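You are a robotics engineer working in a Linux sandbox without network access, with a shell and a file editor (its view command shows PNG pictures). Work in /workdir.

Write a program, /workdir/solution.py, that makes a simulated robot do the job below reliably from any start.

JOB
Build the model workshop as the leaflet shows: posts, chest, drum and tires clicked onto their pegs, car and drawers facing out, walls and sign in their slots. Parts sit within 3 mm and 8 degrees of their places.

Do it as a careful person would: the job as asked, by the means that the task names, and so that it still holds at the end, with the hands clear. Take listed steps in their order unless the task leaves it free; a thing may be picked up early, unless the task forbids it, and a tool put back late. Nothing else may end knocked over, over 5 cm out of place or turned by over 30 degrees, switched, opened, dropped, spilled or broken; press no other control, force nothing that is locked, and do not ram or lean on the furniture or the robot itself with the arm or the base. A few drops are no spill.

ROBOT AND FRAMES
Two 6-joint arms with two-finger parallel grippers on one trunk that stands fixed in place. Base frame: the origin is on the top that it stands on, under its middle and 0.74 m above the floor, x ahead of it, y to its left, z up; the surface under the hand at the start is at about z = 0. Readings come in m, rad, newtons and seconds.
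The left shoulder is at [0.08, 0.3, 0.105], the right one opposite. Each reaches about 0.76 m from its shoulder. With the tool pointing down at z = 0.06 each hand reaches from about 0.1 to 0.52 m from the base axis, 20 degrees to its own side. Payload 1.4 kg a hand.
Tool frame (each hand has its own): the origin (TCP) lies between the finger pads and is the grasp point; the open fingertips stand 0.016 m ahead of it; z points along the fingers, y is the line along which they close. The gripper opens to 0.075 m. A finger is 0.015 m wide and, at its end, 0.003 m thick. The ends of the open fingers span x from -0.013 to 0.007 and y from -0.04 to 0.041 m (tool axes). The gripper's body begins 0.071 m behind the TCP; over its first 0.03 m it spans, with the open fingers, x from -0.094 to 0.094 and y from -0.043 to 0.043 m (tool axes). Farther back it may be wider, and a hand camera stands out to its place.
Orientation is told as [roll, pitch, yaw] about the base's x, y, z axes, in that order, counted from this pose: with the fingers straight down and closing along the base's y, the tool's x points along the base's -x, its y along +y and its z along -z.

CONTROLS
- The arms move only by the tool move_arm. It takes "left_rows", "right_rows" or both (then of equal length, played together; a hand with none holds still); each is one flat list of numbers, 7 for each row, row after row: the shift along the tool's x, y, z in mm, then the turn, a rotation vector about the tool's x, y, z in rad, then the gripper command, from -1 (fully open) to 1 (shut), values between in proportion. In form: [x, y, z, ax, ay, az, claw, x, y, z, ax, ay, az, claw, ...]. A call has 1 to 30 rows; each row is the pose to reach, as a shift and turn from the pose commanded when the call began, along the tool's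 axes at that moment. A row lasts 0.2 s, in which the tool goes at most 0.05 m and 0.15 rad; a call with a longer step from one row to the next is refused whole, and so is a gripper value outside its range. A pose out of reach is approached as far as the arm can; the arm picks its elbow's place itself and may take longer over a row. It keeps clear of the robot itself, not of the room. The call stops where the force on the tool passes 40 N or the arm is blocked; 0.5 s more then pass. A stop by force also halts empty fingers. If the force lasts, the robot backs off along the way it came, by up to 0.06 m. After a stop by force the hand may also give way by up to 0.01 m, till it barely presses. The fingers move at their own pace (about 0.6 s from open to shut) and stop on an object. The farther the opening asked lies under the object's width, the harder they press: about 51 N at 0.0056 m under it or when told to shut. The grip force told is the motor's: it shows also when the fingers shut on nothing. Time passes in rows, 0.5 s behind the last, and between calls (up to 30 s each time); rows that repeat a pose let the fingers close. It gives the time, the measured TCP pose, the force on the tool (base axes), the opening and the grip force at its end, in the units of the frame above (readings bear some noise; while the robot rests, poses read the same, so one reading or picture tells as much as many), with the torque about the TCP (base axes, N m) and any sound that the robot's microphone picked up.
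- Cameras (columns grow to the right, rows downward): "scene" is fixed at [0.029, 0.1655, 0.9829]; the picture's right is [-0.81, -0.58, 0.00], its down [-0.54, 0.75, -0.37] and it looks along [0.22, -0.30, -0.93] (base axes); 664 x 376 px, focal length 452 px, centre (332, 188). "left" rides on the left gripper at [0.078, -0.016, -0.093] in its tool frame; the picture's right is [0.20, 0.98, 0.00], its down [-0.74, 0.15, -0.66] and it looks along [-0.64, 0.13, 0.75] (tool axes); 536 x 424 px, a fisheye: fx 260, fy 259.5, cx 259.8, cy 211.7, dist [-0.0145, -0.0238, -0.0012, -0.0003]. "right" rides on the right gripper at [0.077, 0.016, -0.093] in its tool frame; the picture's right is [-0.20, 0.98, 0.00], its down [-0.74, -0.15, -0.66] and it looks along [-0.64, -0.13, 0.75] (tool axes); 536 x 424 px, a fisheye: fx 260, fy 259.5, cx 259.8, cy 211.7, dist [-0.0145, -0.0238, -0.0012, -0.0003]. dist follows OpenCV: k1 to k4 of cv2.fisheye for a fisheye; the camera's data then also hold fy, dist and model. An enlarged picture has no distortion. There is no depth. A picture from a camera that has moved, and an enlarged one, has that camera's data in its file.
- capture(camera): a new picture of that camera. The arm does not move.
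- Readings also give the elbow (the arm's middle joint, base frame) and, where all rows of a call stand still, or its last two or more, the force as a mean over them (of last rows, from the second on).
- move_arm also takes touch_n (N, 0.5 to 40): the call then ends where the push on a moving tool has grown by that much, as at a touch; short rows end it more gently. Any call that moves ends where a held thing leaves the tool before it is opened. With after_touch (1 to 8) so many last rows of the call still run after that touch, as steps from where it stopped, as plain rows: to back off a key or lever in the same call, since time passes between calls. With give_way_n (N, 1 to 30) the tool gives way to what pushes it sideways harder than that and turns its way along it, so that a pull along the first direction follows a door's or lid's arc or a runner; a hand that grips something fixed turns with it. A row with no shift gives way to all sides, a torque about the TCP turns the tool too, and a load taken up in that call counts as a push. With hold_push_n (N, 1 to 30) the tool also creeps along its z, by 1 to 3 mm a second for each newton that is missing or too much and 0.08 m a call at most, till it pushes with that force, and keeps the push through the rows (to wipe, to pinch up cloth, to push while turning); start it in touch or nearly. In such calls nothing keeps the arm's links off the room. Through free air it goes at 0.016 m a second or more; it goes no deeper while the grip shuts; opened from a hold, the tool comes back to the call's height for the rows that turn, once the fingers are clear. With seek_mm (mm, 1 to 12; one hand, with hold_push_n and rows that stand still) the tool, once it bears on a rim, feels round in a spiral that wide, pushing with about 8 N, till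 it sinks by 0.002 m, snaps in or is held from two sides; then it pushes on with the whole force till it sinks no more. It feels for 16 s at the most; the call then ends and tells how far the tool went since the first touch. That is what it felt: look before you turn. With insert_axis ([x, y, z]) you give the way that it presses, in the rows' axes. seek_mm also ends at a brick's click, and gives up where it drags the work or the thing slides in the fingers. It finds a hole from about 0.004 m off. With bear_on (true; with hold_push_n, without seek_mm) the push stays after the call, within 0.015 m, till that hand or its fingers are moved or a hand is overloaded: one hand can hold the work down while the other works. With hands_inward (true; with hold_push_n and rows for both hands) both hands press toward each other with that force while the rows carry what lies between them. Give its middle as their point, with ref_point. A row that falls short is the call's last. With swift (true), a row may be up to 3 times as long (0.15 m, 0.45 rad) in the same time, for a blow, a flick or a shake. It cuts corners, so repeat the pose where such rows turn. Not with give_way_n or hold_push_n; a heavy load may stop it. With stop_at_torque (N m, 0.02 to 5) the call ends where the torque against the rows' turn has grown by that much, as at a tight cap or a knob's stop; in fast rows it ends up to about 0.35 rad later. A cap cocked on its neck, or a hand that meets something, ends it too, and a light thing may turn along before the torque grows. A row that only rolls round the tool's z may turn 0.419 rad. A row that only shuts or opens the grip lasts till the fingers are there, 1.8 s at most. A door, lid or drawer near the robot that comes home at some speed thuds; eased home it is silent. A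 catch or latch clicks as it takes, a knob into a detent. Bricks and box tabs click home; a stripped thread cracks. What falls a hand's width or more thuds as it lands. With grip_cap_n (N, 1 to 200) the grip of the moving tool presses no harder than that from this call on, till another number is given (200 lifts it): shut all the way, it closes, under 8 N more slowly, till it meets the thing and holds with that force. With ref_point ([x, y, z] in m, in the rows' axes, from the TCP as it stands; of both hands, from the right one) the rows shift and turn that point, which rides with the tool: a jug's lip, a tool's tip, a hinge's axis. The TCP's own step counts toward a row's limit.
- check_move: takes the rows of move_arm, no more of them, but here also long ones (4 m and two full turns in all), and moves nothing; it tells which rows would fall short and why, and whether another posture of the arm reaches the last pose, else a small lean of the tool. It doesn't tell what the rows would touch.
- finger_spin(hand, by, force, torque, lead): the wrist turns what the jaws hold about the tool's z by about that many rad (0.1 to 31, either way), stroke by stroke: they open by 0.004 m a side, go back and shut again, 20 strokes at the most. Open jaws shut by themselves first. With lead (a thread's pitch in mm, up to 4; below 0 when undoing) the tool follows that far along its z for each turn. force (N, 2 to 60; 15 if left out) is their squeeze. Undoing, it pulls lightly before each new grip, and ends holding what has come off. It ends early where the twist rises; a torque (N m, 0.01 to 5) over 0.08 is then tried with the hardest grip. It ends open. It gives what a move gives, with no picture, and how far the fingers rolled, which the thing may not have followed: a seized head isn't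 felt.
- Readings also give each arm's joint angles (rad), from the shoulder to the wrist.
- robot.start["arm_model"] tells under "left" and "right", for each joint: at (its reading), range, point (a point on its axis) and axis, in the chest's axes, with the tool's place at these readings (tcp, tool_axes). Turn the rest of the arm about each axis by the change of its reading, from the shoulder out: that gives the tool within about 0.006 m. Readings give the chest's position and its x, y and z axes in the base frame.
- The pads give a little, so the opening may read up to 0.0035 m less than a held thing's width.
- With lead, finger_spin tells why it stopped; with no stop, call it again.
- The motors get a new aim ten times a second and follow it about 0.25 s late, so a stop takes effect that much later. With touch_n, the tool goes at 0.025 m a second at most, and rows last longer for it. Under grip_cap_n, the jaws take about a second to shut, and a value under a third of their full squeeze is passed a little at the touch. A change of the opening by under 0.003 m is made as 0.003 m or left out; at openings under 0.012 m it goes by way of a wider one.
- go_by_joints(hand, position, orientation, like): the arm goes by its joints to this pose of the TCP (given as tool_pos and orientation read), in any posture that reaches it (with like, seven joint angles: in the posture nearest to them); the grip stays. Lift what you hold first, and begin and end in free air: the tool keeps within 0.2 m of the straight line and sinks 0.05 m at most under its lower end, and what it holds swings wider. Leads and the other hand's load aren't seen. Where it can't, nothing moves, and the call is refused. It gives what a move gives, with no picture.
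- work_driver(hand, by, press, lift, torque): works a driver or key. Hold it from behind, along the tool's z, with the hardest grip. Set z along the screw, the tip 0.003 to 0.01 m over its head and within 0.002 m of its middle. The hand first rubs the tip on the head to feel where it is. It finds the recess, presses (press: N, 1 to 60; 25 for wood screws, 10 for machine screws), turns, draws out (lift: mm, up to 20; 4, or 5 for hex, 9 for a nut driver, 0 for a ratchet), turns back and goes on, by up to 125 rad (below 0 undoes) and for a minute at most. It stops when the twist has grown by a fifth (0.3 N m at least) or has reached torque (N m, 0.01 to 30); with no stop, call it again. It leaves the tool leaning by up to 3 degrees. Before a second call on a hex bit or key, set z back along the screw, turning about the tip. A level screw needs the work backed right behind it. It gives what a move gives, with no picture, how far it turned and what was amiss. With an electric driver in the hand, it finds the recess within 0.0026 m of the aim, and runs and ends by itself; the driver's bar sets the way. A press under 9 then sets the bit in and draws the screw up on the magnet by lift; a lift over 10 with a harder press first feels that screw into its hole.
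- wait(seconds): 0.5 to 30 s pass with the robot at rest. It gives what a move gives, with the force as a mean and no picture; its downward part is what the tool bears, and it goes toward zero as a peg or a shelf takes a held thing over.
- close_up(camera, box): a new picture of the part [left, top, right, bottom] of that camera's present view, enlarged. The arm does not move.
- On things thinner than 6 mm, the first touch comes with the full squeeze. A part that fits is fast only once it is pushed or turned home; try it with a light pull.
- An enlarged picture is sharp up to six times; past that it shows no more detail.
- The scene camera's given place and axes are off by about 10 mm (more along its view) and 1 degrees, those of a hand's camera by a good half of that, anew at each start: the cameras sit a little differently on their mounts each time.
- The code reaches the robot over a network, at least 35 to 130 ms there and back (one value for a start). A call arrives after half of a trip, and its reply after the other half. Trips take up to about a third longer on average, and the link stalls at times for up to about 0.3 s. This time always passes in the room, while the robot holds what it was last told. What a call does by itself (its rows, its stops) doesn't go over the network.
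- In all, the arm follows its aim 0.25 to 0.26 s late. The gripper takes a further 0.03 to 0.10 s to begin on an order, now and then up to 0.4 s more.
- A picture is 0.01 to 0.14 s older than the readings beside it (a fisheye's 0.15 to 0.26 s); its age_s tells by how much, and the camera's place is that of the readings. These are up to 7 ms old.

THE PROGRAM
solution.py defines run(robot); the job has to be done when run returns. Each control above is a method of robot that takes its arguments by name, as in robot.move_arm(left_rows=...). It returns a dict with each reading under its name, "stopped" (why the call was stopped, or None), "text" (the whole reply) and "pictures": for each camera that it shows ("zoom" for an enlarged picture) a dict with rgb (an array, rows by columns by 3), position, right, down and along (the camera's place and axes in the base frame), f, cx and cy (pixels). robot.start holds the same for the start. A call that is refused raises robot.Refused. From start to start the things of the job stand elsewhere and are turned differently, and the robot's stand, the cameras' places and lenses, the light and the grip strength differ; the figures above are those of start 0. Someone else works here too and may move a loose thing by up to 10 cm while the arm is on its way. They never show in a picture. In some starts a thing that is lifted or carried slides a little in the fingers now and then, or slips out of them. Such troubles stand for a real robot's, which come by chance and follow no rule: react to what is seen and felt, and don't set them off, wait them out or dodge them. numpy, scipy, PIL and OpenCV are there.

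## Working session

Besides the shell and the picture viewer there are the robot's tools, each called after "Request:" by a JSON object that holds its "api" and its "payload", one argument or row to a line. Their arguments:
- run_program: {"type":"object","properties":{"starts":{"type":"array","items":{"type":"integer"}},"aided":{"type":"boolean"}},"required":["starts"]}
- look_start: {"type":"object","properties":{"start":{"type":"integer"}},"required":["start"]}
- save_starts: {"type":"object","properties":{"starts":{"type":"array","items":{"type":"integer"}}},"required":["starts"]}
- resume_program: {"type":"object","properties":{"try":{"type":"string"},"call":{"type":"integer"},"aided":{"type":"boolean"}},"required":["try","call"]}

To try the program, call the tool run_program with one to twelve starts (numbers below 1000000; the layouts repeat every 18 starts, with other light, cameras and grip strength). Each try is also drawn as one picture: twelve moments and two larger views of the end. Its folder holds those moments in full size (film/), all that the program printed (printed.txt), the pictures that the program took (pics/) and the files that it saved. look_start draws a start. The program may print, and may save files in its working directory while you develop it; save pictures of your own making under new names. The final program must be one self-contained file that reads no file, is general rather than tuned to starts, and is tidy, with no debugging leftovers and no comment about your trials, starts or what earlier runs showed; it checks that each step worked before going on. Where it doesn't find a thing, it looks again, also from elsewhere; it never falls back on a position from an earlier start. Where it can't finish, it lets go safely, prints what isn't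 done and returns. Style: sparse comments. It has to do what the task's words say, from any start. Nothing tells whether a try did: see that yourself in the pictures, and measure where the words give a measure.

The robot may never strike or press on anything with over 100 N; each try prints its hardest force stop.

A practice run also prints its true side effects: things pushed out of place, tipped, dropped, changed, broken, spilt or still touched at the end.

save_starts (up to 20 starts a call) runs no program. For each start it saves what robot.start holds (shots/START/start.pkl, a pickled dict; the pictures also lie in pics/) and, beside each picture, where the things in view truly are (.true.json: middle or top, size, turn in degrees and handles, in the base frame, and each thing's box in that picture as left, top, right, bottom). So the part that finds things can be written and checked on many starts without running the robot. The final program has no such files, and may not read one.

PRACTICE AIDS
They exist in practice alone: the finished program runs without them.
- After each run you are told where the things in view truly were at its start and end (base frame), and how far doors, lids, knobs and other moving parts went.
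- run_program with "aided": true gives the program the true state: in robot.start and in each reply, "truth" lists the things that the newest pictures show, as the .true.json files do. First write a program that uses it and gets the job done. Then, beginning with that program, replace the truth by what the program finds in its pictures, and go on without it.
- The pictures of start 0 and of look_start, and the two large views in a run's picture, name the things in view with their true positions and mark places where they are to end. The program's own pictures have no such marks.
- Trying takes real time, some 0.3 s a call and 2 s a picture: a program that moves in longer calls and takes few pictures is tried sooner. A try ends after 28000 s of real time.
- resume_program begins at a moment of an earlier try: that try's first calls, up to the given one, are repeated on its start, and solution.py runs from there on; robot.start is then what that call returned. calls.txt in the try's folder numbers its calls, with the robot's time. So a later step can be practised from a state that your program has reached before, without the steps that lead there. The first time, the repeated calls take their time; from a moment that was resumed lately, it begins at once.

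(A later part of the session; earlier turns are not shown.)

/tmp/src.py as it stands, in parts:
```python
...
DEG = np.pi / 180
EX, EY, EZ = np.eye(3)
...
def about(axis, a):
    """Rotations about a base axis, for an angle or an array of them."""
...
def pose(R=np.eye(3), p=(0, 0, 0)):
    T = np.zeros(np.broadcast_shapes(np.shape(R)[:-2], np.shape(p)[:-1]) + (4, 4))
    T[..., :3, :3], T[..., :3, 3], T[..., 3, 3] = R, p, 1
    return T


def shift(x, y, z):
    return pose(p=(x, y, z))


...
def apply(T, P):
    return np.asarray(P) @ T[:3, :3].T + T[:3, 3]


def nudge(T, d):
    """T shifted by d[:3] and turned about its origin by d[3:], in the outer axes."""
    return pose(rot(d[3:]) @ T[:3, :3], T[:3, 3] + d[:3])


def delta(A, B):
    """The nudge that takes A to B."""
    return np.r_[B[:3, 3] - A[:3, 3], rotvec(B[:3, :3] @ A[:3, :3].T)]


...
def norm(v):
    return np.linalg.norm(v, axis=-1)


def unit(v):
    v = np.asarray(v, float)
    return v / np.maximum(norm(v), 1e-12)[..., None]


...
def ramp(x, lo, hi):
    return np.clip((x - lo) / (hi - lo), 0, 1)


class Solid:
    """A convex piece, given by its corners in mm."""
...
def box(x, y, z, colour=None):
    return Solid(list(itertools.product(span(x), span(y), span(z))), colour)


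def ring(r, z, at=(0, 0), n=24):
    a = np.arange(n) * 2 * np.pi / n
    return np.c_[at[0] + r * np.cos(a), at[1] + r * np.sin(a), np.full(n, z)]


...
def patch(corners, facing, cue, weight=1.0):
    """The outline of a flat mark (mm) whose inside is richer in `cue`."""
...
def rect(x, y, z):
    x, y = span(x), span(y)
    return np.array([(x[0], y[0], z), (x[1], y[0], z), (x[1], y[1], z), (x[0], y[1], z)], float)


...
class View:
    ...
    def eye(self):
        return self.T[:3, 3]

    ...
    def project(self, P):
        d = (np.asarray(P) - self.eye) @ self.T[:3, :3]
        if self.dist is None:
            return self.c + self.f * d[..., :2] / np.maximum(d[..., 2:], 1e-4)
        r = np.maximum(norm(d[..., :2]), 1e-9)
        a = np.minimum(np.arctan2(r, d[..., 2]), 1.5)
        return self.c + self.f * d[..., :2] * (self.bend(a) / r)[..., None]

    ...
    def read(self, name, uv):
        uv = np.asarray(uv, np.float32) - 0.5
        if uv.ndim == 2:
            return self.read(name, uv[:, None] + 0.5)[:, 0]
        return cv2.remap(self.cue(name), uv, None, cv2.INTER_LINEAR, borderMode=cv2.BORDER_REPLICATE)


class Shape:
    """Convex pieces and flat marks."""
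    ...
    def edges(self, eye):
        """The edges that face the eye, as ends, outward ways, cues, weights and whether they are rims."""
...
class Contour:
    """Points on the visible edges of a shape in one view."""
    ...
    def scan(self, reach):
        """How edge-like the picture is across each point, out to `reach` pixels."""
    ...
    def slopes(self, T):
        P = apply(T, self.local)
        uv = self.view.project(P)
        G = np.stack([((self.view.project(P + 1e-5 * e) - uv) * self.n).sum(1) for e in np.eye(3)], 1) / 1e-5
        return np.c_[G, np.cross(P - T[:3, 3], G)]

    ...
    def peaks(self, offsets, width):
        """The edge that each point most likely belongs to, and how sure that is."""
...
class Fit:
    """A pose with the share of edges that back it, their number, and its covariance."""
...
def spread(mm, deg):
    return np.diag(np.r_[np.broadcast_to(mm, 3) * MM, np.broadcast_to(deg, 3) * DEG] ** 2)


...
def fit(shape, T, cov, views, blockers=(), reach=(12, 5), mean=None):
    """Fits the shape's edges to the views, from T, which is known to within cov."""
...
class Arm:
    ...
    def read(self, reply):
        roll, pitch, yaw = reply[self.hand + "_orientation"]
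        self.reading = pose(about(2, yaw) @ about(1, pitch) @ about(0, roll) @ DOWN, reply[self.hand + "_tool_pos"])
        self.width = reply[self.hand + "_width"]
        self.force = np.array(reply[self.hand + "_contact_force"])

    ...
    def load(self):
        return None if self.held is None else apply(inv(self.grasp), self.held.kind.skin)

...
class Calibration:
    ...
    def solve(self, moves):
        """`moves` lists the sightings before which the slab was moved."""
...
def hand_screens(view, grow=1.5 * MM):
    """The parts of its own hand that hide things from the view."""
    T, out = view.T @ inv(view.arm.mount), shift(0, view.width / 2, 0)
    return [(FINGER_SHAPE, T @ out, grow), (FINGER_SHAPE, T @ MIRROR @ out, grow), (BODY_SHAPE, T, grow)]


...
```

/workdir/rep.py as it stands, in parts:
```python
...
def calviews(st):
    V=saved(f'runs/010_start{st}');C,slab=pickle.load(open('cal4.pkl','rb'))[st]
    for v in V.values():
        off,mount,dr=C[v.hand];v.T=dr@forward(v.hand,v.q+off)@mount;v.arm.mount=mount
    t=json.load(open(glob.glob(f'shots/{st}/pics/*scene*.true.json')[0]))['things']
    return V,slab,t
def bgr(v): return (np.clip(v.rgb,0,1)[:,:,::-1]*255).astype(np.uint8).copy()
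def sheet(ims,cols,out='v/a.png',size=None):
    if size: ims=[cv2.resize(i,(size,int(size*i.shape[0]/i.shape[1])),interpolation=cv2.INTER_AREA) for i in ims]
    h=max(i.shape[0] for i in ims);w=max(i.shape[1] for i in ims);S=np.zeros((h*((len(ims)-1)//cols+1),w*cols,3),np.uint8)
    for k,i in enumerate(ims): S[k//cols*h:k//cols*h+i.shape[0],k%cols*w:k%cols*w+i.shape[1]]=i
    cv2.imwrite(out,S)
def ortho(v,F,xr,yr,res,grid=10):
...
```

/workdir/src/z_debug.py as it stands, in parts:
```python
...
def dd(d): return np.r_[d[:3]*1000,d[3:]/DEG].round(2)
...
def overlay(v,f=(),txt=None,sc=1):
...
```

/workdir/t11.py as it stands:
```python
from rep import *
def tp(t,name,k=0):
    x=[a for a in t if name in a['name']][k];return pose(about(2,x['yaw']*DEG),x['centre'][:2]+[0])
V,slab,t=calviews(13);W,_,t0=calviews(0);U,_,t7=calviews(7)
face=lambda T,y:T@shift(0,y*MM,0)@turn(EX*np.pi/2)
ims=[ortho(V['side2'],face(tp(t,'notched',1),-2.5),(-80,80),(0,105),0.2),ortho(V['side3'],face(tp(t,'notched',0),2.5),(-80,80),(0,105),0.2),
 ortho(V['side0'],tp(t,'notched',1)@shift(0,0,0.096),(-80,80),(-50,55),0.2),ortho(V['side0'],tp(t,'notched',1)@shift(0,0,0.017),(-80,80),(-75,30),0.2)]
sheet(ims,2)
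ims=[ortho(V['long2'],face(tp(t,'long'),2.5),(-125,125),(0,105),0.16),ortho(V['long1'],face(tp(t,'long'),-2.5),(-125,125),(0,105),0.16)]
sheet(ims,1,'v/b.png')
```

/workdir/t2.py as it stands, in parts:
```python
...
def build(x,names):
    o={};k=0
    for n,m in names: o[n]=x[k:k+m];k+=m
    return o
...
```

View /workdir/start0/pics/000_scene.png

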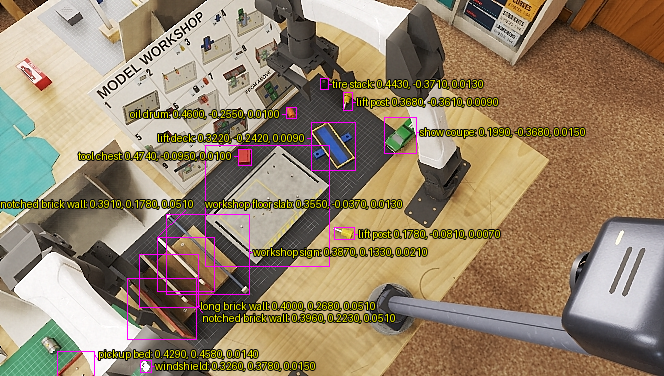

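```bash
cd /workdir && ls v | head -100; ls runs; python3 -c "
import json,glob
for st in (0,7,13):
    t=json.load(open(glob.glob(f'shots/{st}/pics/*scene*.true.json')[0]))
    print(st,t.keys())
    for x in t['things']: print('  ',{k:v for k,v in x.items() if k!='box'})
"; cat t12.py
```

```text
a.png
b.png
c.png
sc0.png
sc1.png
sc2.png
002_start1
003_start0
004_start0
005_start8
006_start0
006_start13
007_start0
007_start10
007_start13
008_start12
008_start4
008_start9
009_start13
010_start0
010_start13
010_start7
0 dict_keys(['time_s', 'things'])
   {'name': 'workshop floor slab', 'centre': [0.355, -0.037, 0.013], 'size': [0.24, 0.16, 0.023], 'yaw': -95.0, 'tilt': 0, 'foot_top_z': [0.002, 0.025]}
   {'name': 'long brick wall', 'centre': [0.4, 0.268, 0.051], 'size': [0.225, 0.005, 0.09], 'yaw': -6.0, 'tilt': 0, 'foot_top_z': [0.007, 0.096]}
   {'name': 'notched brick wall', 'centre': [0.396, 0.223, 0.051], 'size': [0.136, 0.005, 0.09], 'yaw': -6.0, 'tilt': 0, 'foot_top_z': [0.007, 0.096]}
   {'name': 'notched brick wall', 'centre': [0.391, 0.178, 0.051], 'size': [0.136, 0.005, 0.09], 'yaw': -6.0, 'tilt': 0, 'foot_top_z': [0.007, 0.096]}
   {'name': 'workshop sign', 'centre': [0.387, 0.133, 0.021], 'size': [0.244, 0.012, 0.028], 'yaw': -6.0, 'tilt': 0, 'foot_top_z': [0.007, 0.035]}
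   {'name': 'lift deck', 'centre': [0.322, -0.242, 0.009], 'size': [0.102, 0.116, 0.015], 'yaw': -111.0, 'tilt': 0, 'foot_top_z': [0.002, 0.017]}
   {'name': 'show coupe', 'centre': [0.199, -0.368, 0.015], 'size': [0.105, 0.04, 0.029], 'yaw': -98.0, 'tilt': 1, 'foot_top_z': [0.0, 0.031]}
   {'name': 'lift post', 'centre': [0.178, -0.081, 0.007], 'size': [0.018, 0.018, 0.044], 'yaw': 13.0, 'tilt': 98, 'foot_top_z': [-0.005, 0.019]}
   {'name': 'lift post', 'centre': [0.368, -0.361, 0.009], 'size': [0.018, 0.018, 0.044], 'yaw': 112.0, 'tilt': 98, 'foot_top_z': [-0.003, 0.021]}
   {'name': 'tool chest', 'centre': [0.474, -0.095, 0.01], 'size': [0.034, 0.016, 0.028], 'yaw': 129.0, 'tilt': 90, 'foot_top_z': [0.002, 0.018]}
   {'name': 'oil drum', 'centre': [0.46, -0.255, 0.01], 'size': [0.016, 0.016, 0.023], 'yaw': 149.0, 'tilt': 90, 'foot_top_z': [0.002, 0.018]}
   {'name': 'tire stack', 'centre': [0.443, -0.371, 0.013], 'size': [0.019, 0.019, 0.022], 'yaw': 31.0, 'tilt': 0, 'foot_top_z': [0.002, 0.024]}
   {'name': 'dashboard', 'centre': [0.421, 0.374, 0.017], 'size': [0.02, 0.046, 0.031], 'yaw': -96.0, 'tilt': 0, 'foot_top_z': [0.002, 0.033]}
   {'name': 'windshield', 'centre': [0.326, 0.378, 0.015], 'size': [0.01, 0.052, 0.027], 'yaw': -96.0, 'tilt': 0, 'foot_top_z': [0.002, 0.029]}
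   {'name': 'push bar', 'centre': [0.507, 0.38, 0.01], 'size': [0.01, 0.026, 0.016], 'yaw': -96.0, 'tilt': 0, 'foot_top_z': [0.002, 0.018]}
   {'name': 'pickup bed', 'centre': [0.429, 0.458, 0.014], 'size': [0.062, 0.054, 0.025], 'yaw': -96.0, 'tilt': 0, 'foot_top_z': [0.002, 0.027]}
7 dict_keys(['time_s', 'things'])
   {'name': 'workshop floor slab', 'centre': [0.326, 0.055, 0.013], 'size': [0.24, 0.16, 0.023], 'yaw': 3.0, 'tilt': 0, 'foot_top_z': [0.002, 0.025]}
   {'name': 'long brick wall', 'centre': [0.353, 0.374, 0.051], 'size': [0.225, 0.005, 0.09], 'yaw': 2.0, 'tilt': 0, 'foot_top_z': [0.007, 0.096]}
   {'name': 'notched brick wall', 'centre': [0.355, 0.329, 0.051], 'size': [0.136, 0.005, 0.09], 'yaw': 2.0, 'tilt': 0, 'foot_top_z': [0.007, 0.096]}
   {'name': 'notched brick wall', 'centre': [0.357, 0.284, 0.051], 'size': [0.136, 0.005, 0.09], 'yaw': 2.0, 'tilt': 0, 'foot_top_z': [0.007, 0.096]}
   {'name': 'workshop sign', 'centre': [0.359, 0.239, 0.021], 'size': [0.244, 0.012, 0.028], 'yaw': 2.0, 'tilt': 0, 'foot_top_z': [0.007, 0.035]}
   {'name': 'lift deck', 'centre': [0.399, -0.104, 0.009], 'size': [0.102, 0.116, 0.015], 'yaw': -84.0, 'tilt': 0, 'foot_top_z': [0.002, 0.017]}
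   {'name': 'show coupe', 'centre': [0.389, -0.272, 0.016], 'size': [0.105, 0.04, 0.029], 'yaw': -32.0, 'tilt': 0, 'foot_top_z': [0.002, 0.03]}
   {'name': 'lift post', 'centre': [0.48, 0.081, 0.009], 'size': [0.018, 0.018, 0.044], 'yaw': -10.0, 'tilt': 95, 'foot_top_z': [-0.005, 0.023]}
   {'name': 'lift post', 'centre': [0.289, -0.185, 0.009], 'size': [0.018, 0.018, 0.044], 'yaw': -115.0, 'tilt': 98, 'foot_top_z': [-0.003, 0.021]}
   {'name': 'tool chest', 'centre': [0.22, -0.11, 0.009], 'size': [0.034, 0.016, 0.028], 'yaw': -24.0, 'tilt': 92, 'foot_top_z': [0.0, 0.019]}
   {'name': 'oil drum', 'centre': [0.477, -0.01, 0.01], 'size': [0.016, 0.016, 0.023], 'yaw': 72.0, 'tilt': 90, 'foot_top_z': [0.002, 0.018]}
   {'name': 'tire stack', 'centre': [0.294, -0.247, 0.013], 'size': [0.019, 0.019, 0.022], 'yaw': -48.0, 'tilt': 0, 'foot_top_z': [0.002, 0.024]}
   {'name': 'dashboard', 'centre': [0.359, 0.481, 0.017], 'size': [0.02, 0.046, 0.031], 'yaw': -88.0, 'tilt': 0, 'foot_top_z': [0.002, 0.033]}
   {'name': 'flat box leaflet', 'centre': [0.593, 0.426, 0.133], 'size': [0.42, 0.193, 0.265], 'yaw': 92.0, 'tilt': 0, 'foot_top_z': [0.0, 0.265]}
   {'name': 'windshield', 'centre': [0.264, 0.473, 0.015], 'size': [0.01, 0.052, 0.027], 'yaw': -88.0, 'tilt': 0, 'foot_top_z': [0.002, 0.029]}
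   {'name': 'push bar', 'centre': [0.443, 0.5, 0.01], 'size': [0.01, 0.026, 0.016], 'yaw': -88.0, 'tilt': 0, 'foot_top_z': [0.002, 0.018]}
13 dict_keys(['time_s', 'things'])
   {'name': 'workshop floor slab', 'centre': [0.345, -0.034, 0.013], 'size': [0.24, 0.16, 0.023], 'yaw': -92.0, 'tilt': 0, 'foot_top_z': [0.002, 0.025]}
   {'name': 'long brick wall', 'centre': [0.379, 0.266, 0.051], 'size': [0.225, 0.005, 0.09], 'yaw': 0.0, 'tilt': 0, 'foot_top_z': [0.007, 0.096]}
   {'name': 'notched brick wall', 'centre': [0.379, 0.221, 0.051], 'size': [0.136, 0.005, 0.09], 'yaw': 0.0, 'tilt': 0, 'foot_top_z': [0.007, 0.096]}
   {'name': 'notched brick wall', 'centre': [0.379, 0.176, 0.051], 'size': [0.136, 0.005, 0.09], 'yaw': 0.0, 'tilt': 0, 'foot_top_z': [0.007, 0.096]}
   {'name': 'workshop sign', 'centre': [0.235, 0.097, 0.016], 'size': [0.244, 0.012, 0.028], 'yaw': 90.0, 'tilt': 0, 'foot_top_z': [0.002, 0.03]}
   {'name': 'lift deck', 'centre': [0.339, -0.228, 0.009], 'size': [0.102, 0.116, 0.015], 'yaw': -84.0, 'tilt': 0, 'foot_top_z': [0.002, 0.017]}
   {'name': 'show coupe', 'centre': [0.389, -0.381, 0.015], 'size': [0.105, 0.04, 0.029], 'yaw': 90.0, 'tilt': 1, 'foot_top_z': [0.0, 0.031]}
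   {'name': 'lift post', 'centre': [0.319, -0.403, 0.007], 'size': [0.018, 0.018, 0.044], 'yaw': -103.0, 'tilt': 95, 'foot_top_z': [-0.007, 0.021]}
   {'name': 'lift post', 'centre': [0.253, -0.353, 0.009], 'size': [0.018, 0.018, 0.044], 'yaw': 1.0, 'tilt': 98, 'foot_top_z': [-0.003, 0.021]}
   {'name': 'tool chest', 'centre': [0.484, -0.208, 0.01], 'size': [0.034, 0.016, 0.028], 'yaw': 65.0, 'tilt': 90, 'foot_top_z': [0.002, 0.018]}
   {'name': 'oil drum', 'centre': [0.233, -0.262, 0.009], 'size': [0.016, 0.016, 0.023], 'yaw': 48.0, 'tilt': 90, 'foot_top_z': [0.0, 0.019]}
   {'name': 'tire stack', 'centre': [0.471, -0.266, 0.013], 'size': [0.019, 0.019, 0.022], 'yaw': -4.0, 'tilt': 0, 'foot_top_z': [0.002, 0.024]}
   {'name': 'dashboard', 'centre': [0.388, 0.373, 0.017], 'size': [0.02, 0.046, 0.031], 'yaw': -90.0, 'tilt': 0, 'foot_top_z': [0.002, 0.033]}
   {'name': 'push bar', 'centre': [0.473, 0.389, 0.01], 'size': [0.01, 0.026, 0.016], 'yaw': -90.0, 'tilt': 0, 'foot_top_z': [0.002, 0.018]}
   {'name': 'windshield', 'centre': [0.293, 0.368, 0.015], 'size': [0.01, 0.052, 0.027], 'yaw': -90.0, 'tilt': 0, 'foot_top_z': [0.002, 0.029]}
   {'name': 'pickup bed', 'centre': [0.388, 0.458, 0.014], 'size': [0.062, 0.054, 0.025], 'yaw': -90.0, 'tilt': 0, 'foot_top_z': [0.002, 0.027]}
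exec(open('t11.py').read().split('ims=')[0])
def best(Vs,pre,P,axis):
    return max((v for n,v in Vs.items() if n.startswith(pre)),key=lambda v:unit(v.eye-P)@axis)
S=tp(t0,'sign');S7=tp(t7,'sign')
ims=[ortho(best(W,'sign',S[:3,3],-S[:3,1]),face(S,-2.5),(-130,130),(-5,50),0.165),ortho(best(U,'sign',S7[:3,3],-S7[:3,1]),face(S7,-2.5),(-130,130),(-5,50),0.165),ortho(best(W,'sign',S[:3,3],EZ),S@shift(0,0,0.035),(-130,130),(-25,30),0.165),ortho(best(U,'sign',S7[:3,3],EZ),S7@shift(0,0,0.035),(-130,130),(-25,30),0.165)]
sheet(ims,1)
D=tp(t,'deck');C=tp(t,'coupe');C7=tp(t7,'coupe');C0=tp(t0,'coupe')
ims=[ortho(best(V,'deck',D[:3,3],EZ),D@shift(0,0,0.017),(-65,65),(-65,65),0.165),ortho(best(V,'deck',D[:3,3],EZ),D@shift(0,0,0.008),(-65,65),(-65,65),0.165)]
sheet(ims,2,'v/b.png')
sheet([bgr(X[f'{n}{k}']) for X,n in ((V,'deck'),(U,'deck'),(V,'coupe'),(W,'coupe')) for k in range(1,5)],4,'v/c.png',400)
```

View /workdir/v/c.png

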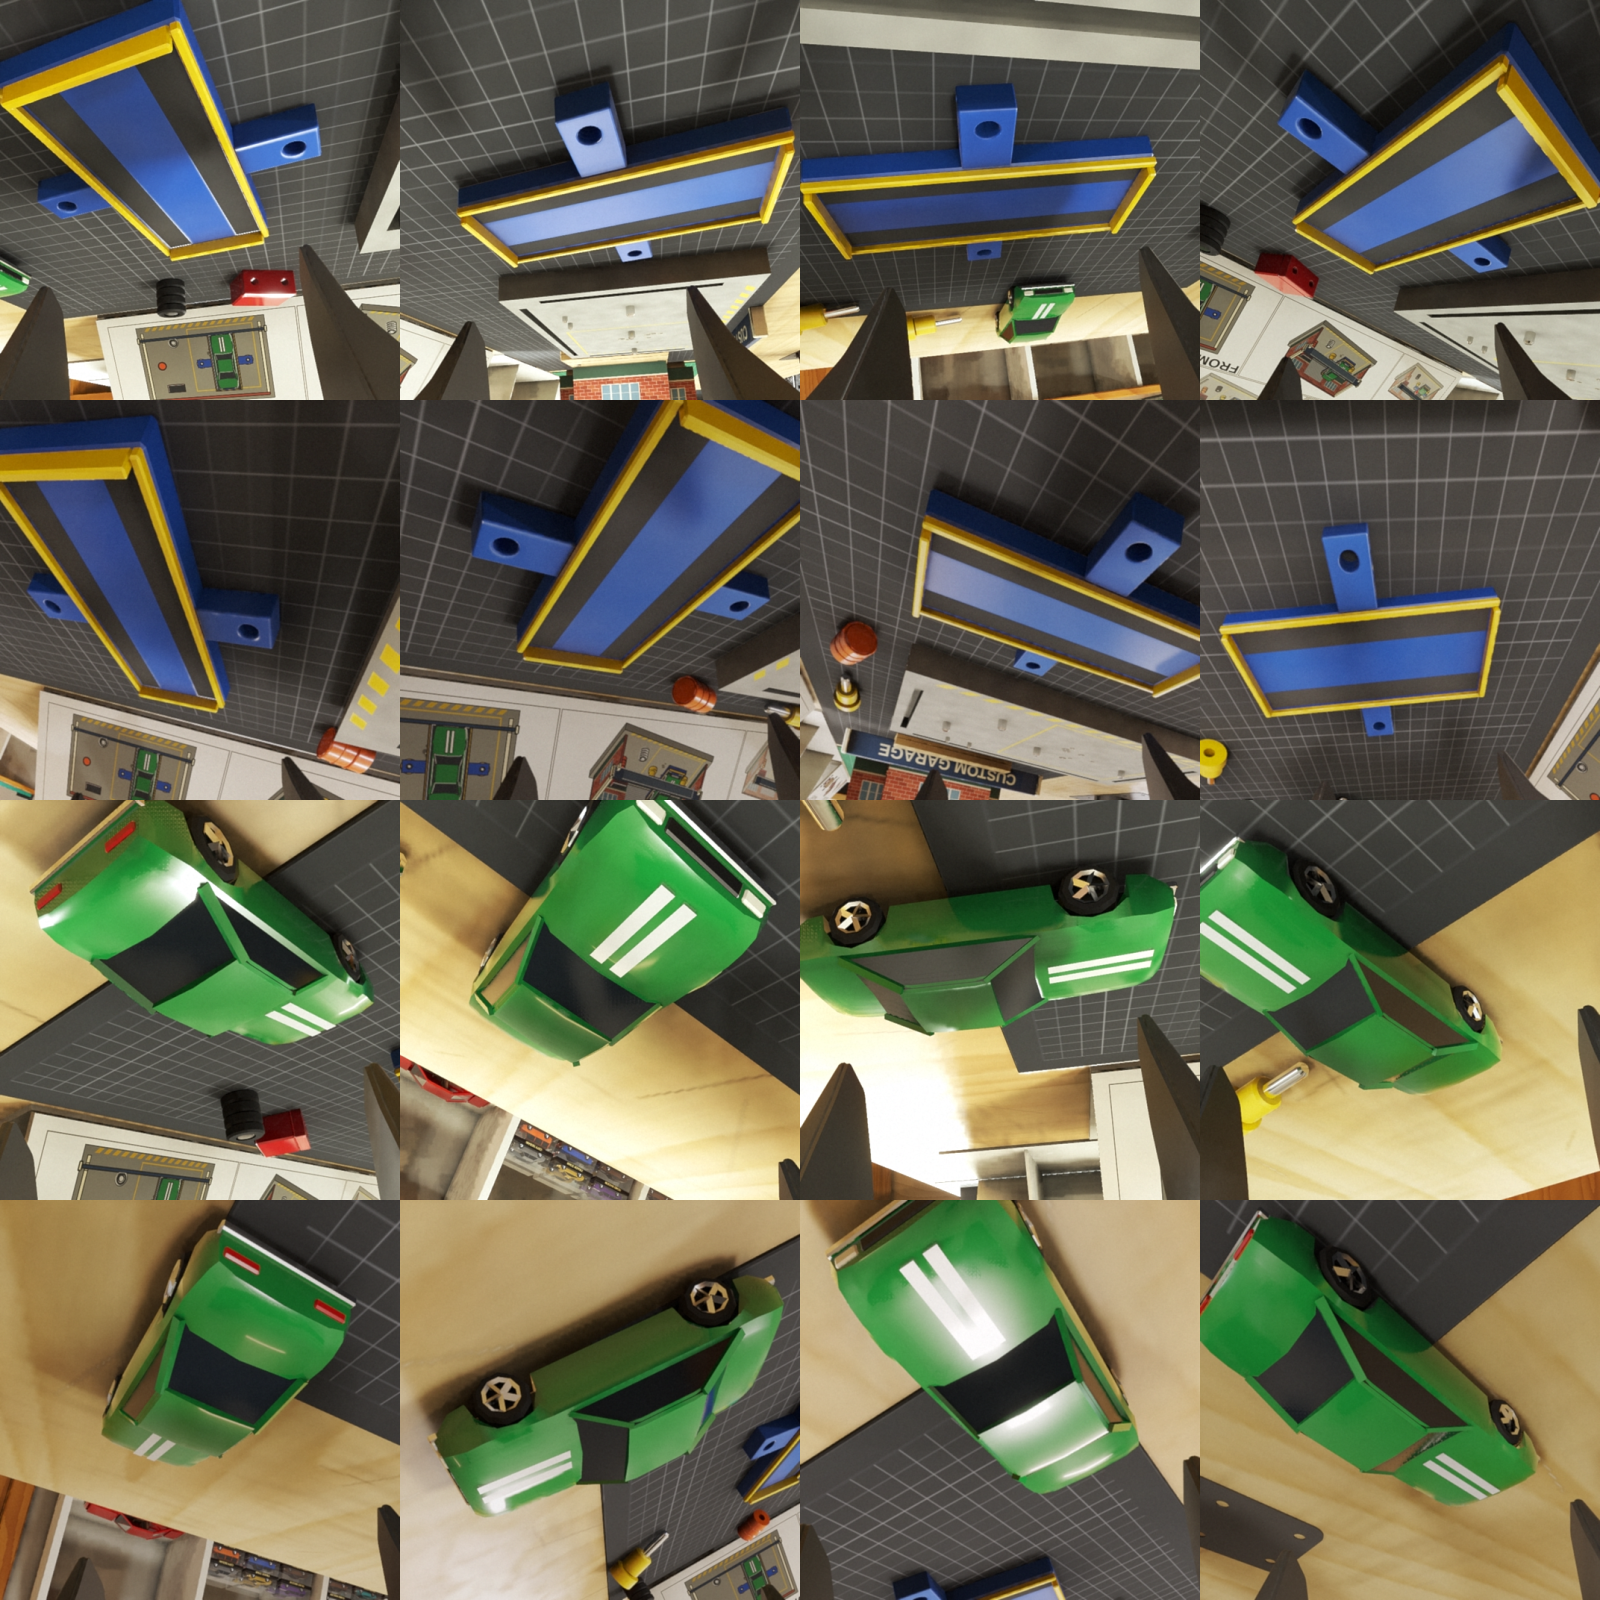

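```bash
cd /workdir && cat t11.py | head -20; cat mont.py
```

```text
from rep import *
def tp(t,name,k=0):
    x=[a for a in t if name in a['name']][k];return pose(about(2,x['yaw']*DEG),x['centre'][:2]+[0])
V,slab,t=calviews(13);W,_,t0=calviews(0);U,_,t7=calviews(7)
face=lambda T,y:T@shift(0,y*MM,0)@turn(EX*np.pi/2)
ims=[ortho(V['side2'],face(tp(t,'notched',1),-2.5),(-80,80),(0,105),0.2),ortho(V['side3'],face(tp(t,'notched',0),2.5),(-80,80),(0,105),0.2),
 ortho(V['side0'],tp(t,'notched',1)@shift(0,0,0.096),(-80,80),(-50,55),0.2),ortho(V['side0'],tp(t,'notched',1)@shift(0,0,0.017),(-80,80),(-75,30),0.2)]
sheet(ims,2)
ims=[ortho(V['long2'],face(tp(t,'long'),2.5),(-125,125),(0,105),0.16),ortho(V['long1'],face(tp(t,'long'),-2.5),(-125,125),(0,105),0.16)]
sheet(ims,1,'v/b.png')
import sys, cv2, numpy as np
def mont(files, cols, out, scale=1.0, label=True):
    import os
    if os.path.exists(out): os.remove(out)
    files=[f for f in files if not isinstance(f,str) or os.path.exists(f)]
    ims=[]
    for f in files:
        im=cv2.imread(f) if isinstance(f,str) else f
        if scale!=1: im=cv2.resize(im,None,fx=scale,fy=scale,interpolation=cv2.INTER_AREA if scale<1 else cv2.INTER_CUBIC)
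        if label and isinstance(f,str): cv2.putText(im,f.split('/')[-1][:-4],(3,14),0,0.5,(255,0,255),1)
        ims.append(im)
    h=max(i.shape[0] for i in ims); w=max(i.shape[1] for i in ims)
    rows=(len(ims)+cols-1)//cols
    M=np.zeros((rows*h,cols*w,3),np.uint8)
    for k,i in enumerate(ims):
        M[k//cols*h:k//cols*h+i.shape[0],k%cols*w:k%cols*w+i.shape[1]]=i
    cv2.imwrite(out,M)
if __name__=='__main__':
    mont(sys.argv[4:],int(sys.argv[2]),sys.argv[1],float(sys.argv[3]))
```

```bash
cd /workdir && cat > t13.py <<'E'
exec(open('t11.py').read().split('ims=')[0])
def best(Vs,pre,P,axis):
    return max((v for n,v in Vs.items() if n.startswith(pre)),key=lambda v:unit(v.eye-P)@axis)
C=tp(t,'coupe');C7=tp(t7,'coupe');C0=tp(t0,'coupe')
ims=[]
for X,c in ((U,C7),(W,C0)):
    s=1 if unit(best(X,'coupe',c[:3,3],c[:3,1]).eye-c[:3,3])@c[:3,1]>unit(best(X,'coupe',c[:3,3],-c[:3,1]).eye-c[:3,3])@-c[:3,1] else -1
    ims+=[ortho(best(X,'coupe',c[:3,3],EZ),c@shift(0,0,0.020),(-62,62),(-28,28),0.16),ortho(best(X,'coupe',c[:3,3],s*c[:3,1]),face(c,s*19.5),(-62,62),(-5,51),0.16)]
sheet(ims,2)
sheet([bgr(X[f'{n}{k}']) for X,n in ((V,'post'),(V,'drum'),(U,'chest'),(U,'tire')) for k in range(5) if f'{n}{k}' in X],5,'v/b.png',320)
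E
python3 t13.py
```

```text
(no output)
```

View /workdir/v/a.png

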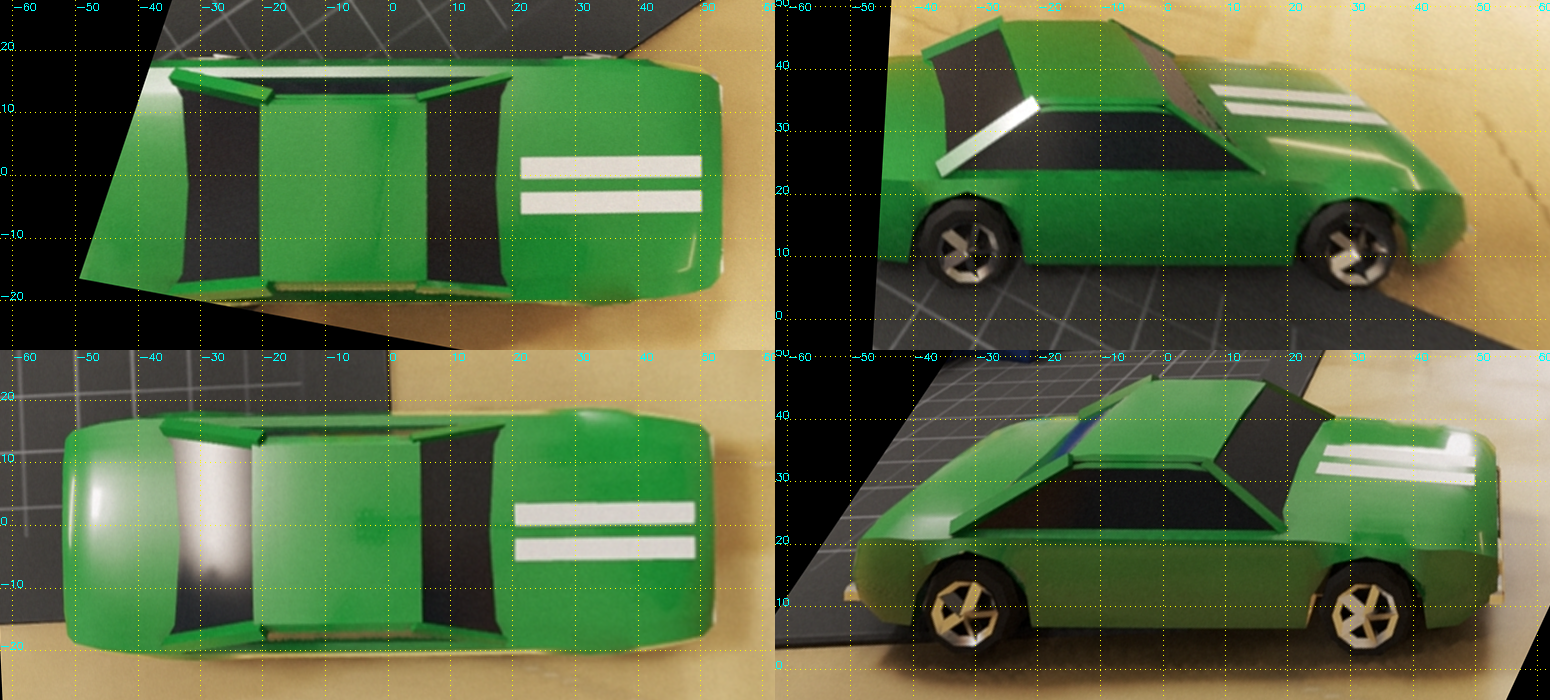

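View /workdir/v/b.png

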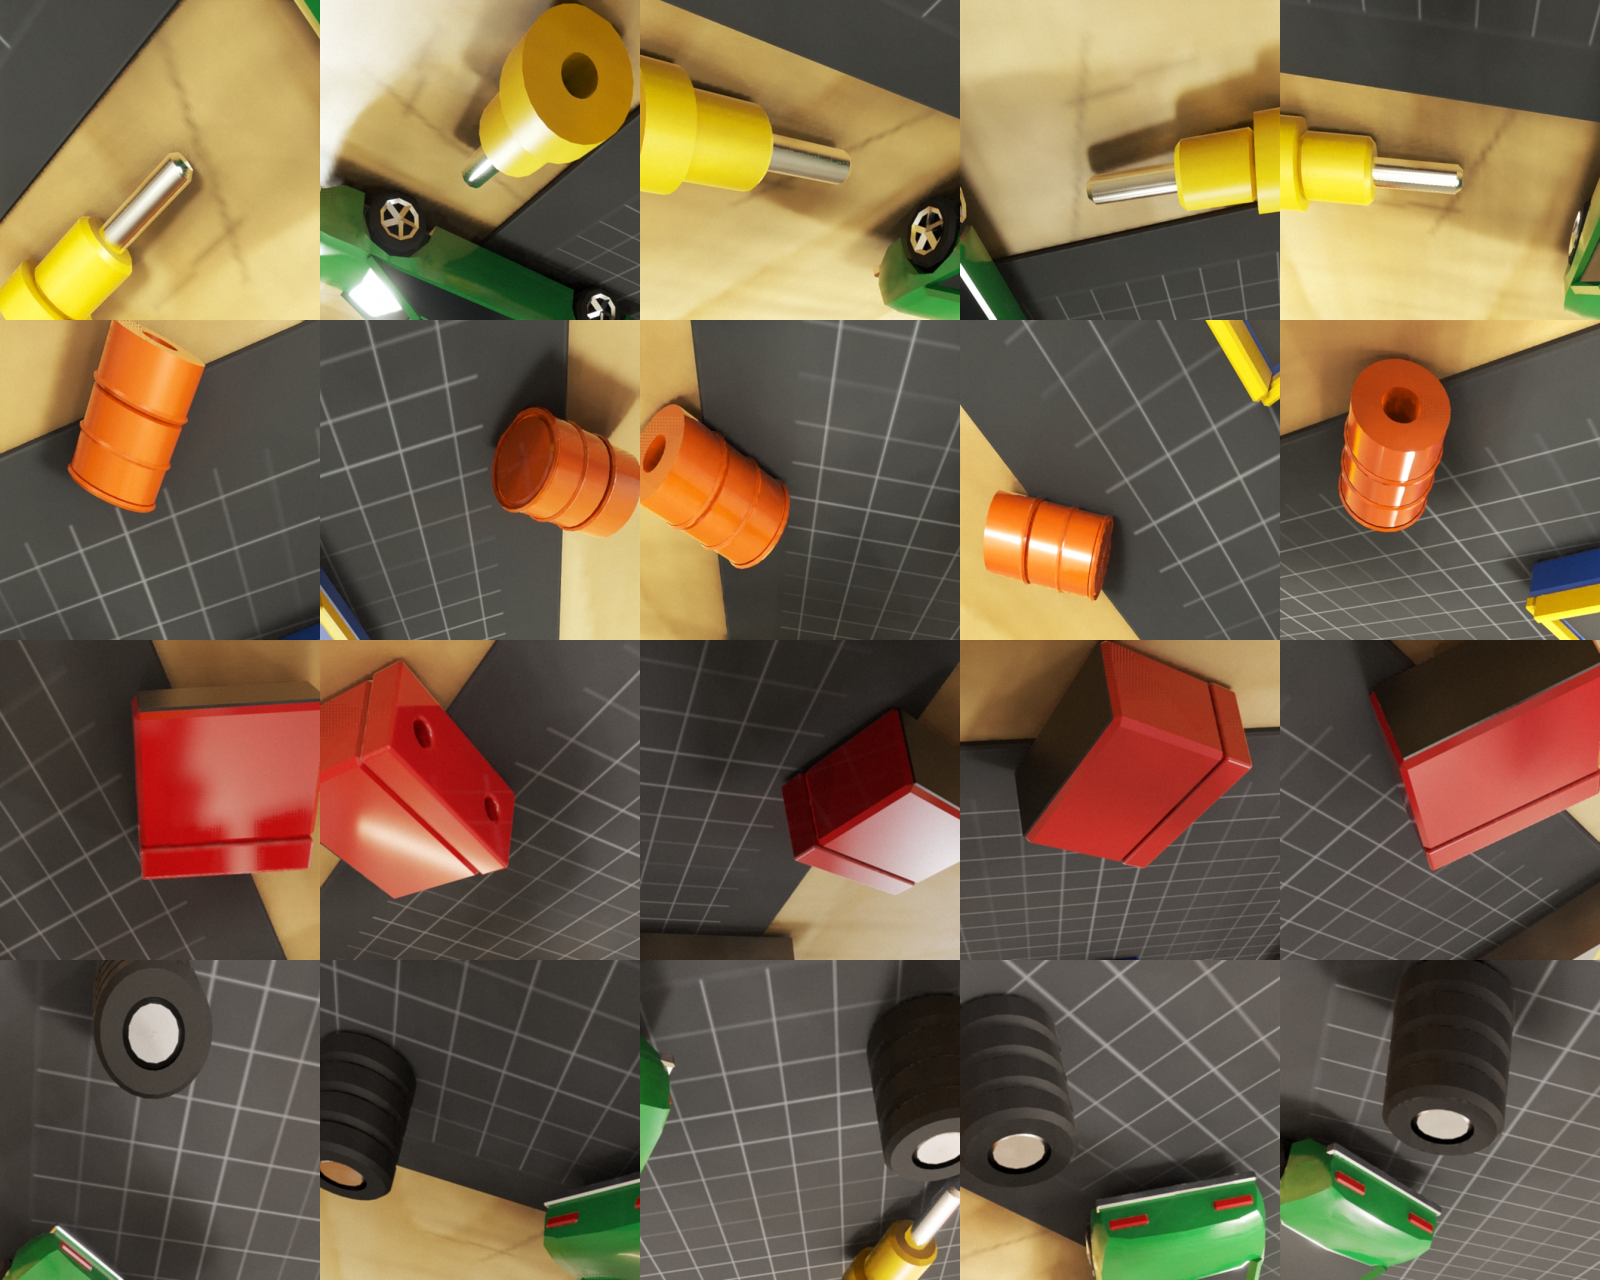

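```bash
cd /workdir && cat > refine.py <<'E'
from rep import *
from scipy.sparse import lil_matrix
def near_on(A,B,L):
    d=B-A;t=np.clip(((L[:,None]-A)*d).sum(-1)/(d*d).sum(-1),0,1);P=A+t[...,None]*d
    k=norm(P-L[:,None]).argmin(1);return P[np.arange(len(L)),k]
def refine(build,p,inst,rounds=4,fixed=(),sig=1.0,reach=8,vs=(1.0,0.15)):
    """inst: list of (T0,cov,views,blockers)"""
    p=dict(p);names=[k for k in p if k not in fixed];p0=np.array([p[k] for k in names])
    Ts=[]
    for T0,cov,views,bl in inst:
        f=fit(build(p),T0,cov,views,bl,(60,40,25,12,6));Ts.append([f.T]+[fit(build(p),f.T,spread(*vs),[v],bl+hand_screens(v),(14,6)).T for v in views])
    for it in range(rounds):
        sh=build(p);alts=[build({**p,k:p[k]+0.05}) for k in names]
        n=len(names);N=n+6*sum(len(t) for t in Ts);H=np.zeros((N,N));g=np.zeros(N)
        H[:n,:n]=np.eye(n)/sig**2;g[:n]=(p0-[p[k] for k in names])/sig**2
        o=n;fits=[];sq=[]
        for (T0,cov,views,bl),tt in zip(inst,Ts):
            I=inv(cov);H[o:o+6,o:o+6]+=I;g[o:o+6]-=I@delta(T0,tt[0]);m=o;o+=6
            for v,T in zip(views,tt[1:]):
                I=inv(spread(*vs));a,b=slice(o,o+6),slice(m,m+6);d=delta(tt[0],T)
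                H[a,a]+=I;H[b,b]+=I;H[a,b]-=I;H[b,a]-=I;g[a]-=I@d;g[b]+=I@d
                c=Contour(sh,T,v,bl+hand_screens(v),4.0)
                if len(c.uv)>5:
                    r=max(reach*(1-it/rounds),3);c.scan(r);goal,sure=c.peaks(np.zeros(len(c.uv)),max(r/2,1.5));c.miss=goal;c.backed=sure*ramp(abs(goal),2.2,1.2)
                    w=0.3*c.weight*sure/(1+(goal/max(r/2.5,1.2))**2)**2
                    J=np.zeros((len(goal),N));J[:,a]=c.slopes(T);eye=apply(inv(T),v.eye)
                    for k,s in enumerate(alts):
                        A,B=s.edges(eye)[:2];L=near_on(A,B,c.local);ok=norm(L-c.local)<0.25e-3
                        J[:,k]=ok*((v.project(apply(T,L))-c.uv)*c.n).sum(1)/0.05
                    H+=J.T@(J*w[:,None]);g+=J.T@(w*goal);fits.append((v,Fit(T,c.weight@c.backed/c.weight.sum(),contours=[c])));sq.append(np.median(abs(goal[sure>0.5])))
                o+=6
        x=np.linalg.solve(H,g)
        for k,d in zip(names,x): p[k]+=d
        o=n
        for tt in Ts:
            for i in range(len(tt)): tt[i]=nudge(tt[i],x[o:o+6]);o+=6
    sd=np.sqrt(np.diag(inv(H))[:n])
    print({k:(round(p[k],2),round(s,2)) for k,s in zip(names,sd)});print('share',np.round([f.share for _,f in fits],2),'med px',np.round(np.mean(sq),2))
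    for (T0,*_),tt in zip(inst,Ts): print('  pose',dd(delta(T0,tt[0])),'views rms mm',np.sqrt(np.mean([norm(delta(tt[0],T)[:3])**2 for T in tt[1:]])).round(5)*1000)
    return p,fits,Ts
def show(fits,cols=5,size=320,out='v/a.png'):
    sheet([overlay(v,f) for v,f in fits],cols,out,size)
D={st:calviews(st) for st in (0,7,13)}
def tr(st,name,k=0): return [a for a in D[st][2] if name in a['name']][k]
def views(st,pre): return [v for n,v in D[st][0].items() if n.startswith(pre)]
def upright(st,name,k=0,z=None):
    x=tr(st,name,k);return pose(about(2,x['yaw']*DEG),x['centre'][:2]+[x['foot_top_z'][0] if z is None else z])
E
cat > t14.py <<'E'
from refine import *
def disc(r,z,at=(0,0),n=16): return ring(r,z,at,n)
def deck(p):
    globals().update(p)
    S=[box(bx,by,(0,bz),'blue'),box(ex,ey,(0,ez),'blue')]
    for s in(-1,1):
        S+=[box((s*sx0,s*sx1),sy,(bz,sz),'yellow'),box(nx,(s*ny0,s*ny1),(bz,nz),'yellow')]
    M=[]
    for s in(-1,1):
        M+=patch(disc(hr,ez,(s*hx,0)),EZ,'dark')
    M+=[m for m in patch(rect(rx,52,bz+0.1),EZ,'blue') if abs(m[2][0])>0.5]
    return Shape(S,M)
p=dict(bx=24.5,by=58,bz=9,ex=51,ey=8,ez=9,sx0=22.2,sx1=24.5,sy=58,sz=13,nx=22,ny0=55.7,ny1=58,nz=15,hr=3.6,hx=43.2,rx=11)
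p,f,T=refine(deck,p,[(upright(st,'deck'),spread((3,3,0.3),(0.3,0.3,3)),views(st,'deck'),[]) for st in D],6)
show(f[5:11],3,536)
def car(p):
    globals().update(p)
    body=[(x,s*y,z) for s in(-1,1) for x,y,z in [(xf,yf,zfl),(xf,yf,zft),(xf,4,zft+1.5),(38,yb,zb),(38,yb,zs),(46,yb-1,zb+0.5),(47,yb-1.3,zs2),(48,4,zh2),(20,4,zh),(20,yb-0.3,zs+1),(-36,yb,zb),(-36,yb,zs3),(-36,4,zt),(xr,yr,zrl),(xr,yr,zrt),(xr,4,zrt+1.5),(-46,yb-1,zb+0.5),(-47,4,zt2)]]
    cab=[(x,s*y,z) for s in(-1,1) for x,y,z in [(cx0,cy0,18.5),(cx1,cy0,18.5),(rx0,ry,rz),(rx1,ry,rz)]]
    S=[Solid(body,'green'),Solid(cab)]
    M=[]
    for s in(-1,1):
        M+=patch([(tx0,s*ty0,tz0),(tx1,s*ty0,tz1),(tx1,s*ty1,tz1),(tx0,s*ty1,tz0)],EZ,'light')
        M+=patch([(wx0,s*wy0,wz0),(wx1,s*wy0,wz0),(wx2,s*wy1,wz1),(wx3,s*wy1,wz1)],s*EY+0.3*EZ,'dark')
    M+=patch([(fx0,-fy0,fz0),(fx0,fy0,fz0),(fx1,fy1,fz1),(fx1,-fy1,fz1)],unit(EX+1.3*EZ),'dark')
    M+=patch([(gx0,-gy0,gz0),(gx0,gy0,gz0),(gx1,gy1,gz1),(gx1,-gy1,gz1)],unit(-EX+1.3*EZ),'dark')
    return Shape(S,M,0)
p=dict(xf=51.5,yf=16.5,zfl=7,zft=14,yb=19.3,zb=4,zs=16,zs2=15.5,zh2=18,zh=20,zs3=17,zt=20,xr=-51.5,yr=16.5,zrl=7,zrt=14.5,zt2=18.5,cx0=19,cx1=-35,cy0=17,rx0=5.5,rx1=-19,ry=14.3,rz=28.3,
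 tx0=20.5,tx1=49,ty0=1,ty1=4.4,tz0=20.2,tz1=18.3,wx0=16,wx1=-30,wx2=-17,wx3=5,wy0=17.3,wy1=14.8,wz0=19.5,wz1=27,fx0=17,fy0=15.5,fz0=20,fx1=6,fy1=13.5,fz1=28,gx0=-33,gy0=15,gz0=20,gx1=-20,gy1=13,gz1=28)
p,f,T=refine(car,p,[(upright(st,'coupe',z=z),spread((2,2,0.6),(1,1,2)),views(st,'coupe'),[]) for st,z in ((0,0.001),(7,0.002),(13,0.001))],7,fixed=('cx0','cx1','cy0','rx0','rx1','ry','rz'),reach=12,sig=1.5)
show(f[5:11],3,536,'v/b.png')
E
time python3 t14.py
```

```text
{'bx': (24.62, 0.04), 'by': (57.85, 0.07), 'bz': (8.7, 0.03), 'ex': (50.86, 0.07), 'ey': (8.01, 0.02), 'ez': (8.44, 0.04), 'sx0': (22.56, 0.03), 'sx1': (24.89, 0.04), 'sy': (57.81, 0.1), 'sz': (11.49, 0.04), 'nx': (22.41, 0.08), 'ny0': (55.85, 0.07), 'ny1': (57.88, 0.07), 'nz': (14.44, 0.05), 'hr': (3.52, 0.03), 'hx': (42.94, 0.07), 'rx': (10.98, 0.02)}
share [0.9  0.75 0.88 0.78 0.91 0.88 0.87 0.75 0.79 0.93 0.95 0.93 0.76 0.92 0.79] med px 0.45
  pose [-0.59 -1.5   0.21 -0.38  0.39  0.05] views rms mm 1.7799999999999998
  pose [ 0.98 -0.59 -0.02 -0.19  0.12  0.16] views rms mm 0.9700000000000001
  pose [ 1.27 -1.52  0.03 -0.33 -0.   -0.15] views rms mm 0.99
{'xf': (53.07, 0.19), 'yf': (16.77, 0.11), 'zfl': (8.77, 0.24), 'zft': (13.82, 0.26), 'yb': (19.23, 0.05), 'zb': (5.21, 0.2), 'zs': (17.27, 0.2), 'zs2': (16.85, 0.24), 'zh2': (18.66, 0.26), 'zh': (20.0, 1.5), 'zs3': (18.0, 0.24), 'zt': (20.0, 1.5), 'xr': (-51.97, 0.22), 'yr': (17.19, 0.1), 'zrl': (8.09, 0.25), 'zrt': (15.55, 0.23), 'zt2': (19.27, 0.3), 'tx0': (19.93, 0.17), 'tx1': (48.85, 0.18), 'ty0': (1.01, 0.02), 'ty1': (4.49, 0.02), 'tz0': (20.69, 0.19), 'tz1': (18.77, 0.2), 'wx0': (17.52, 0.24), 'wx1': (-33.11, 0.29), 'wx2': (-18.16, 0.26), 'wx3': (4.31, 0.23), 'wy0': (17.18, 0.04), 'wy1': (14.9, 0.05), 'wz0': (19.16, 0.19), 'wz1': (27.62, 0.19),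 'fx0': (16.47, 0.17), 'fy0': (15.65, 0.09), 'fz0': (20.28, 0.2), 'fx1': (5.17, 0.17), 'fy1': (14.3, 0.09), 'fz1': (28.62, 0.19), 'gx0': (-33.27, 0.19), 'gy0': (15.24, 0.08), 'gz0': (19.44, 0.2), 'gx1': (-19.92, 0.18), 'gy1': (12.61, 0.09), 'gz1': (28.37, 0.19)}
share [0.73 0.51 0.6  0.66 0.64 0.81 0.77 0.58 0.61 0.53 0.71 0.75 0.69 0.63 0.64] med px 0.39
  pose [-1.73 -0.14  1.03  1.21  0.54  0.57] views rms mm 1.13
  pose [-0.09 -1.51  0.12  0.47 -0.    0.06] views rms mm 0.83
  pose [ 1.41 -1.99  0.7   0.65 -0.17 -0.34] views rms mm 0.79
real	0m47.215s
user	1m5.613s
sys	0m5.282s
```

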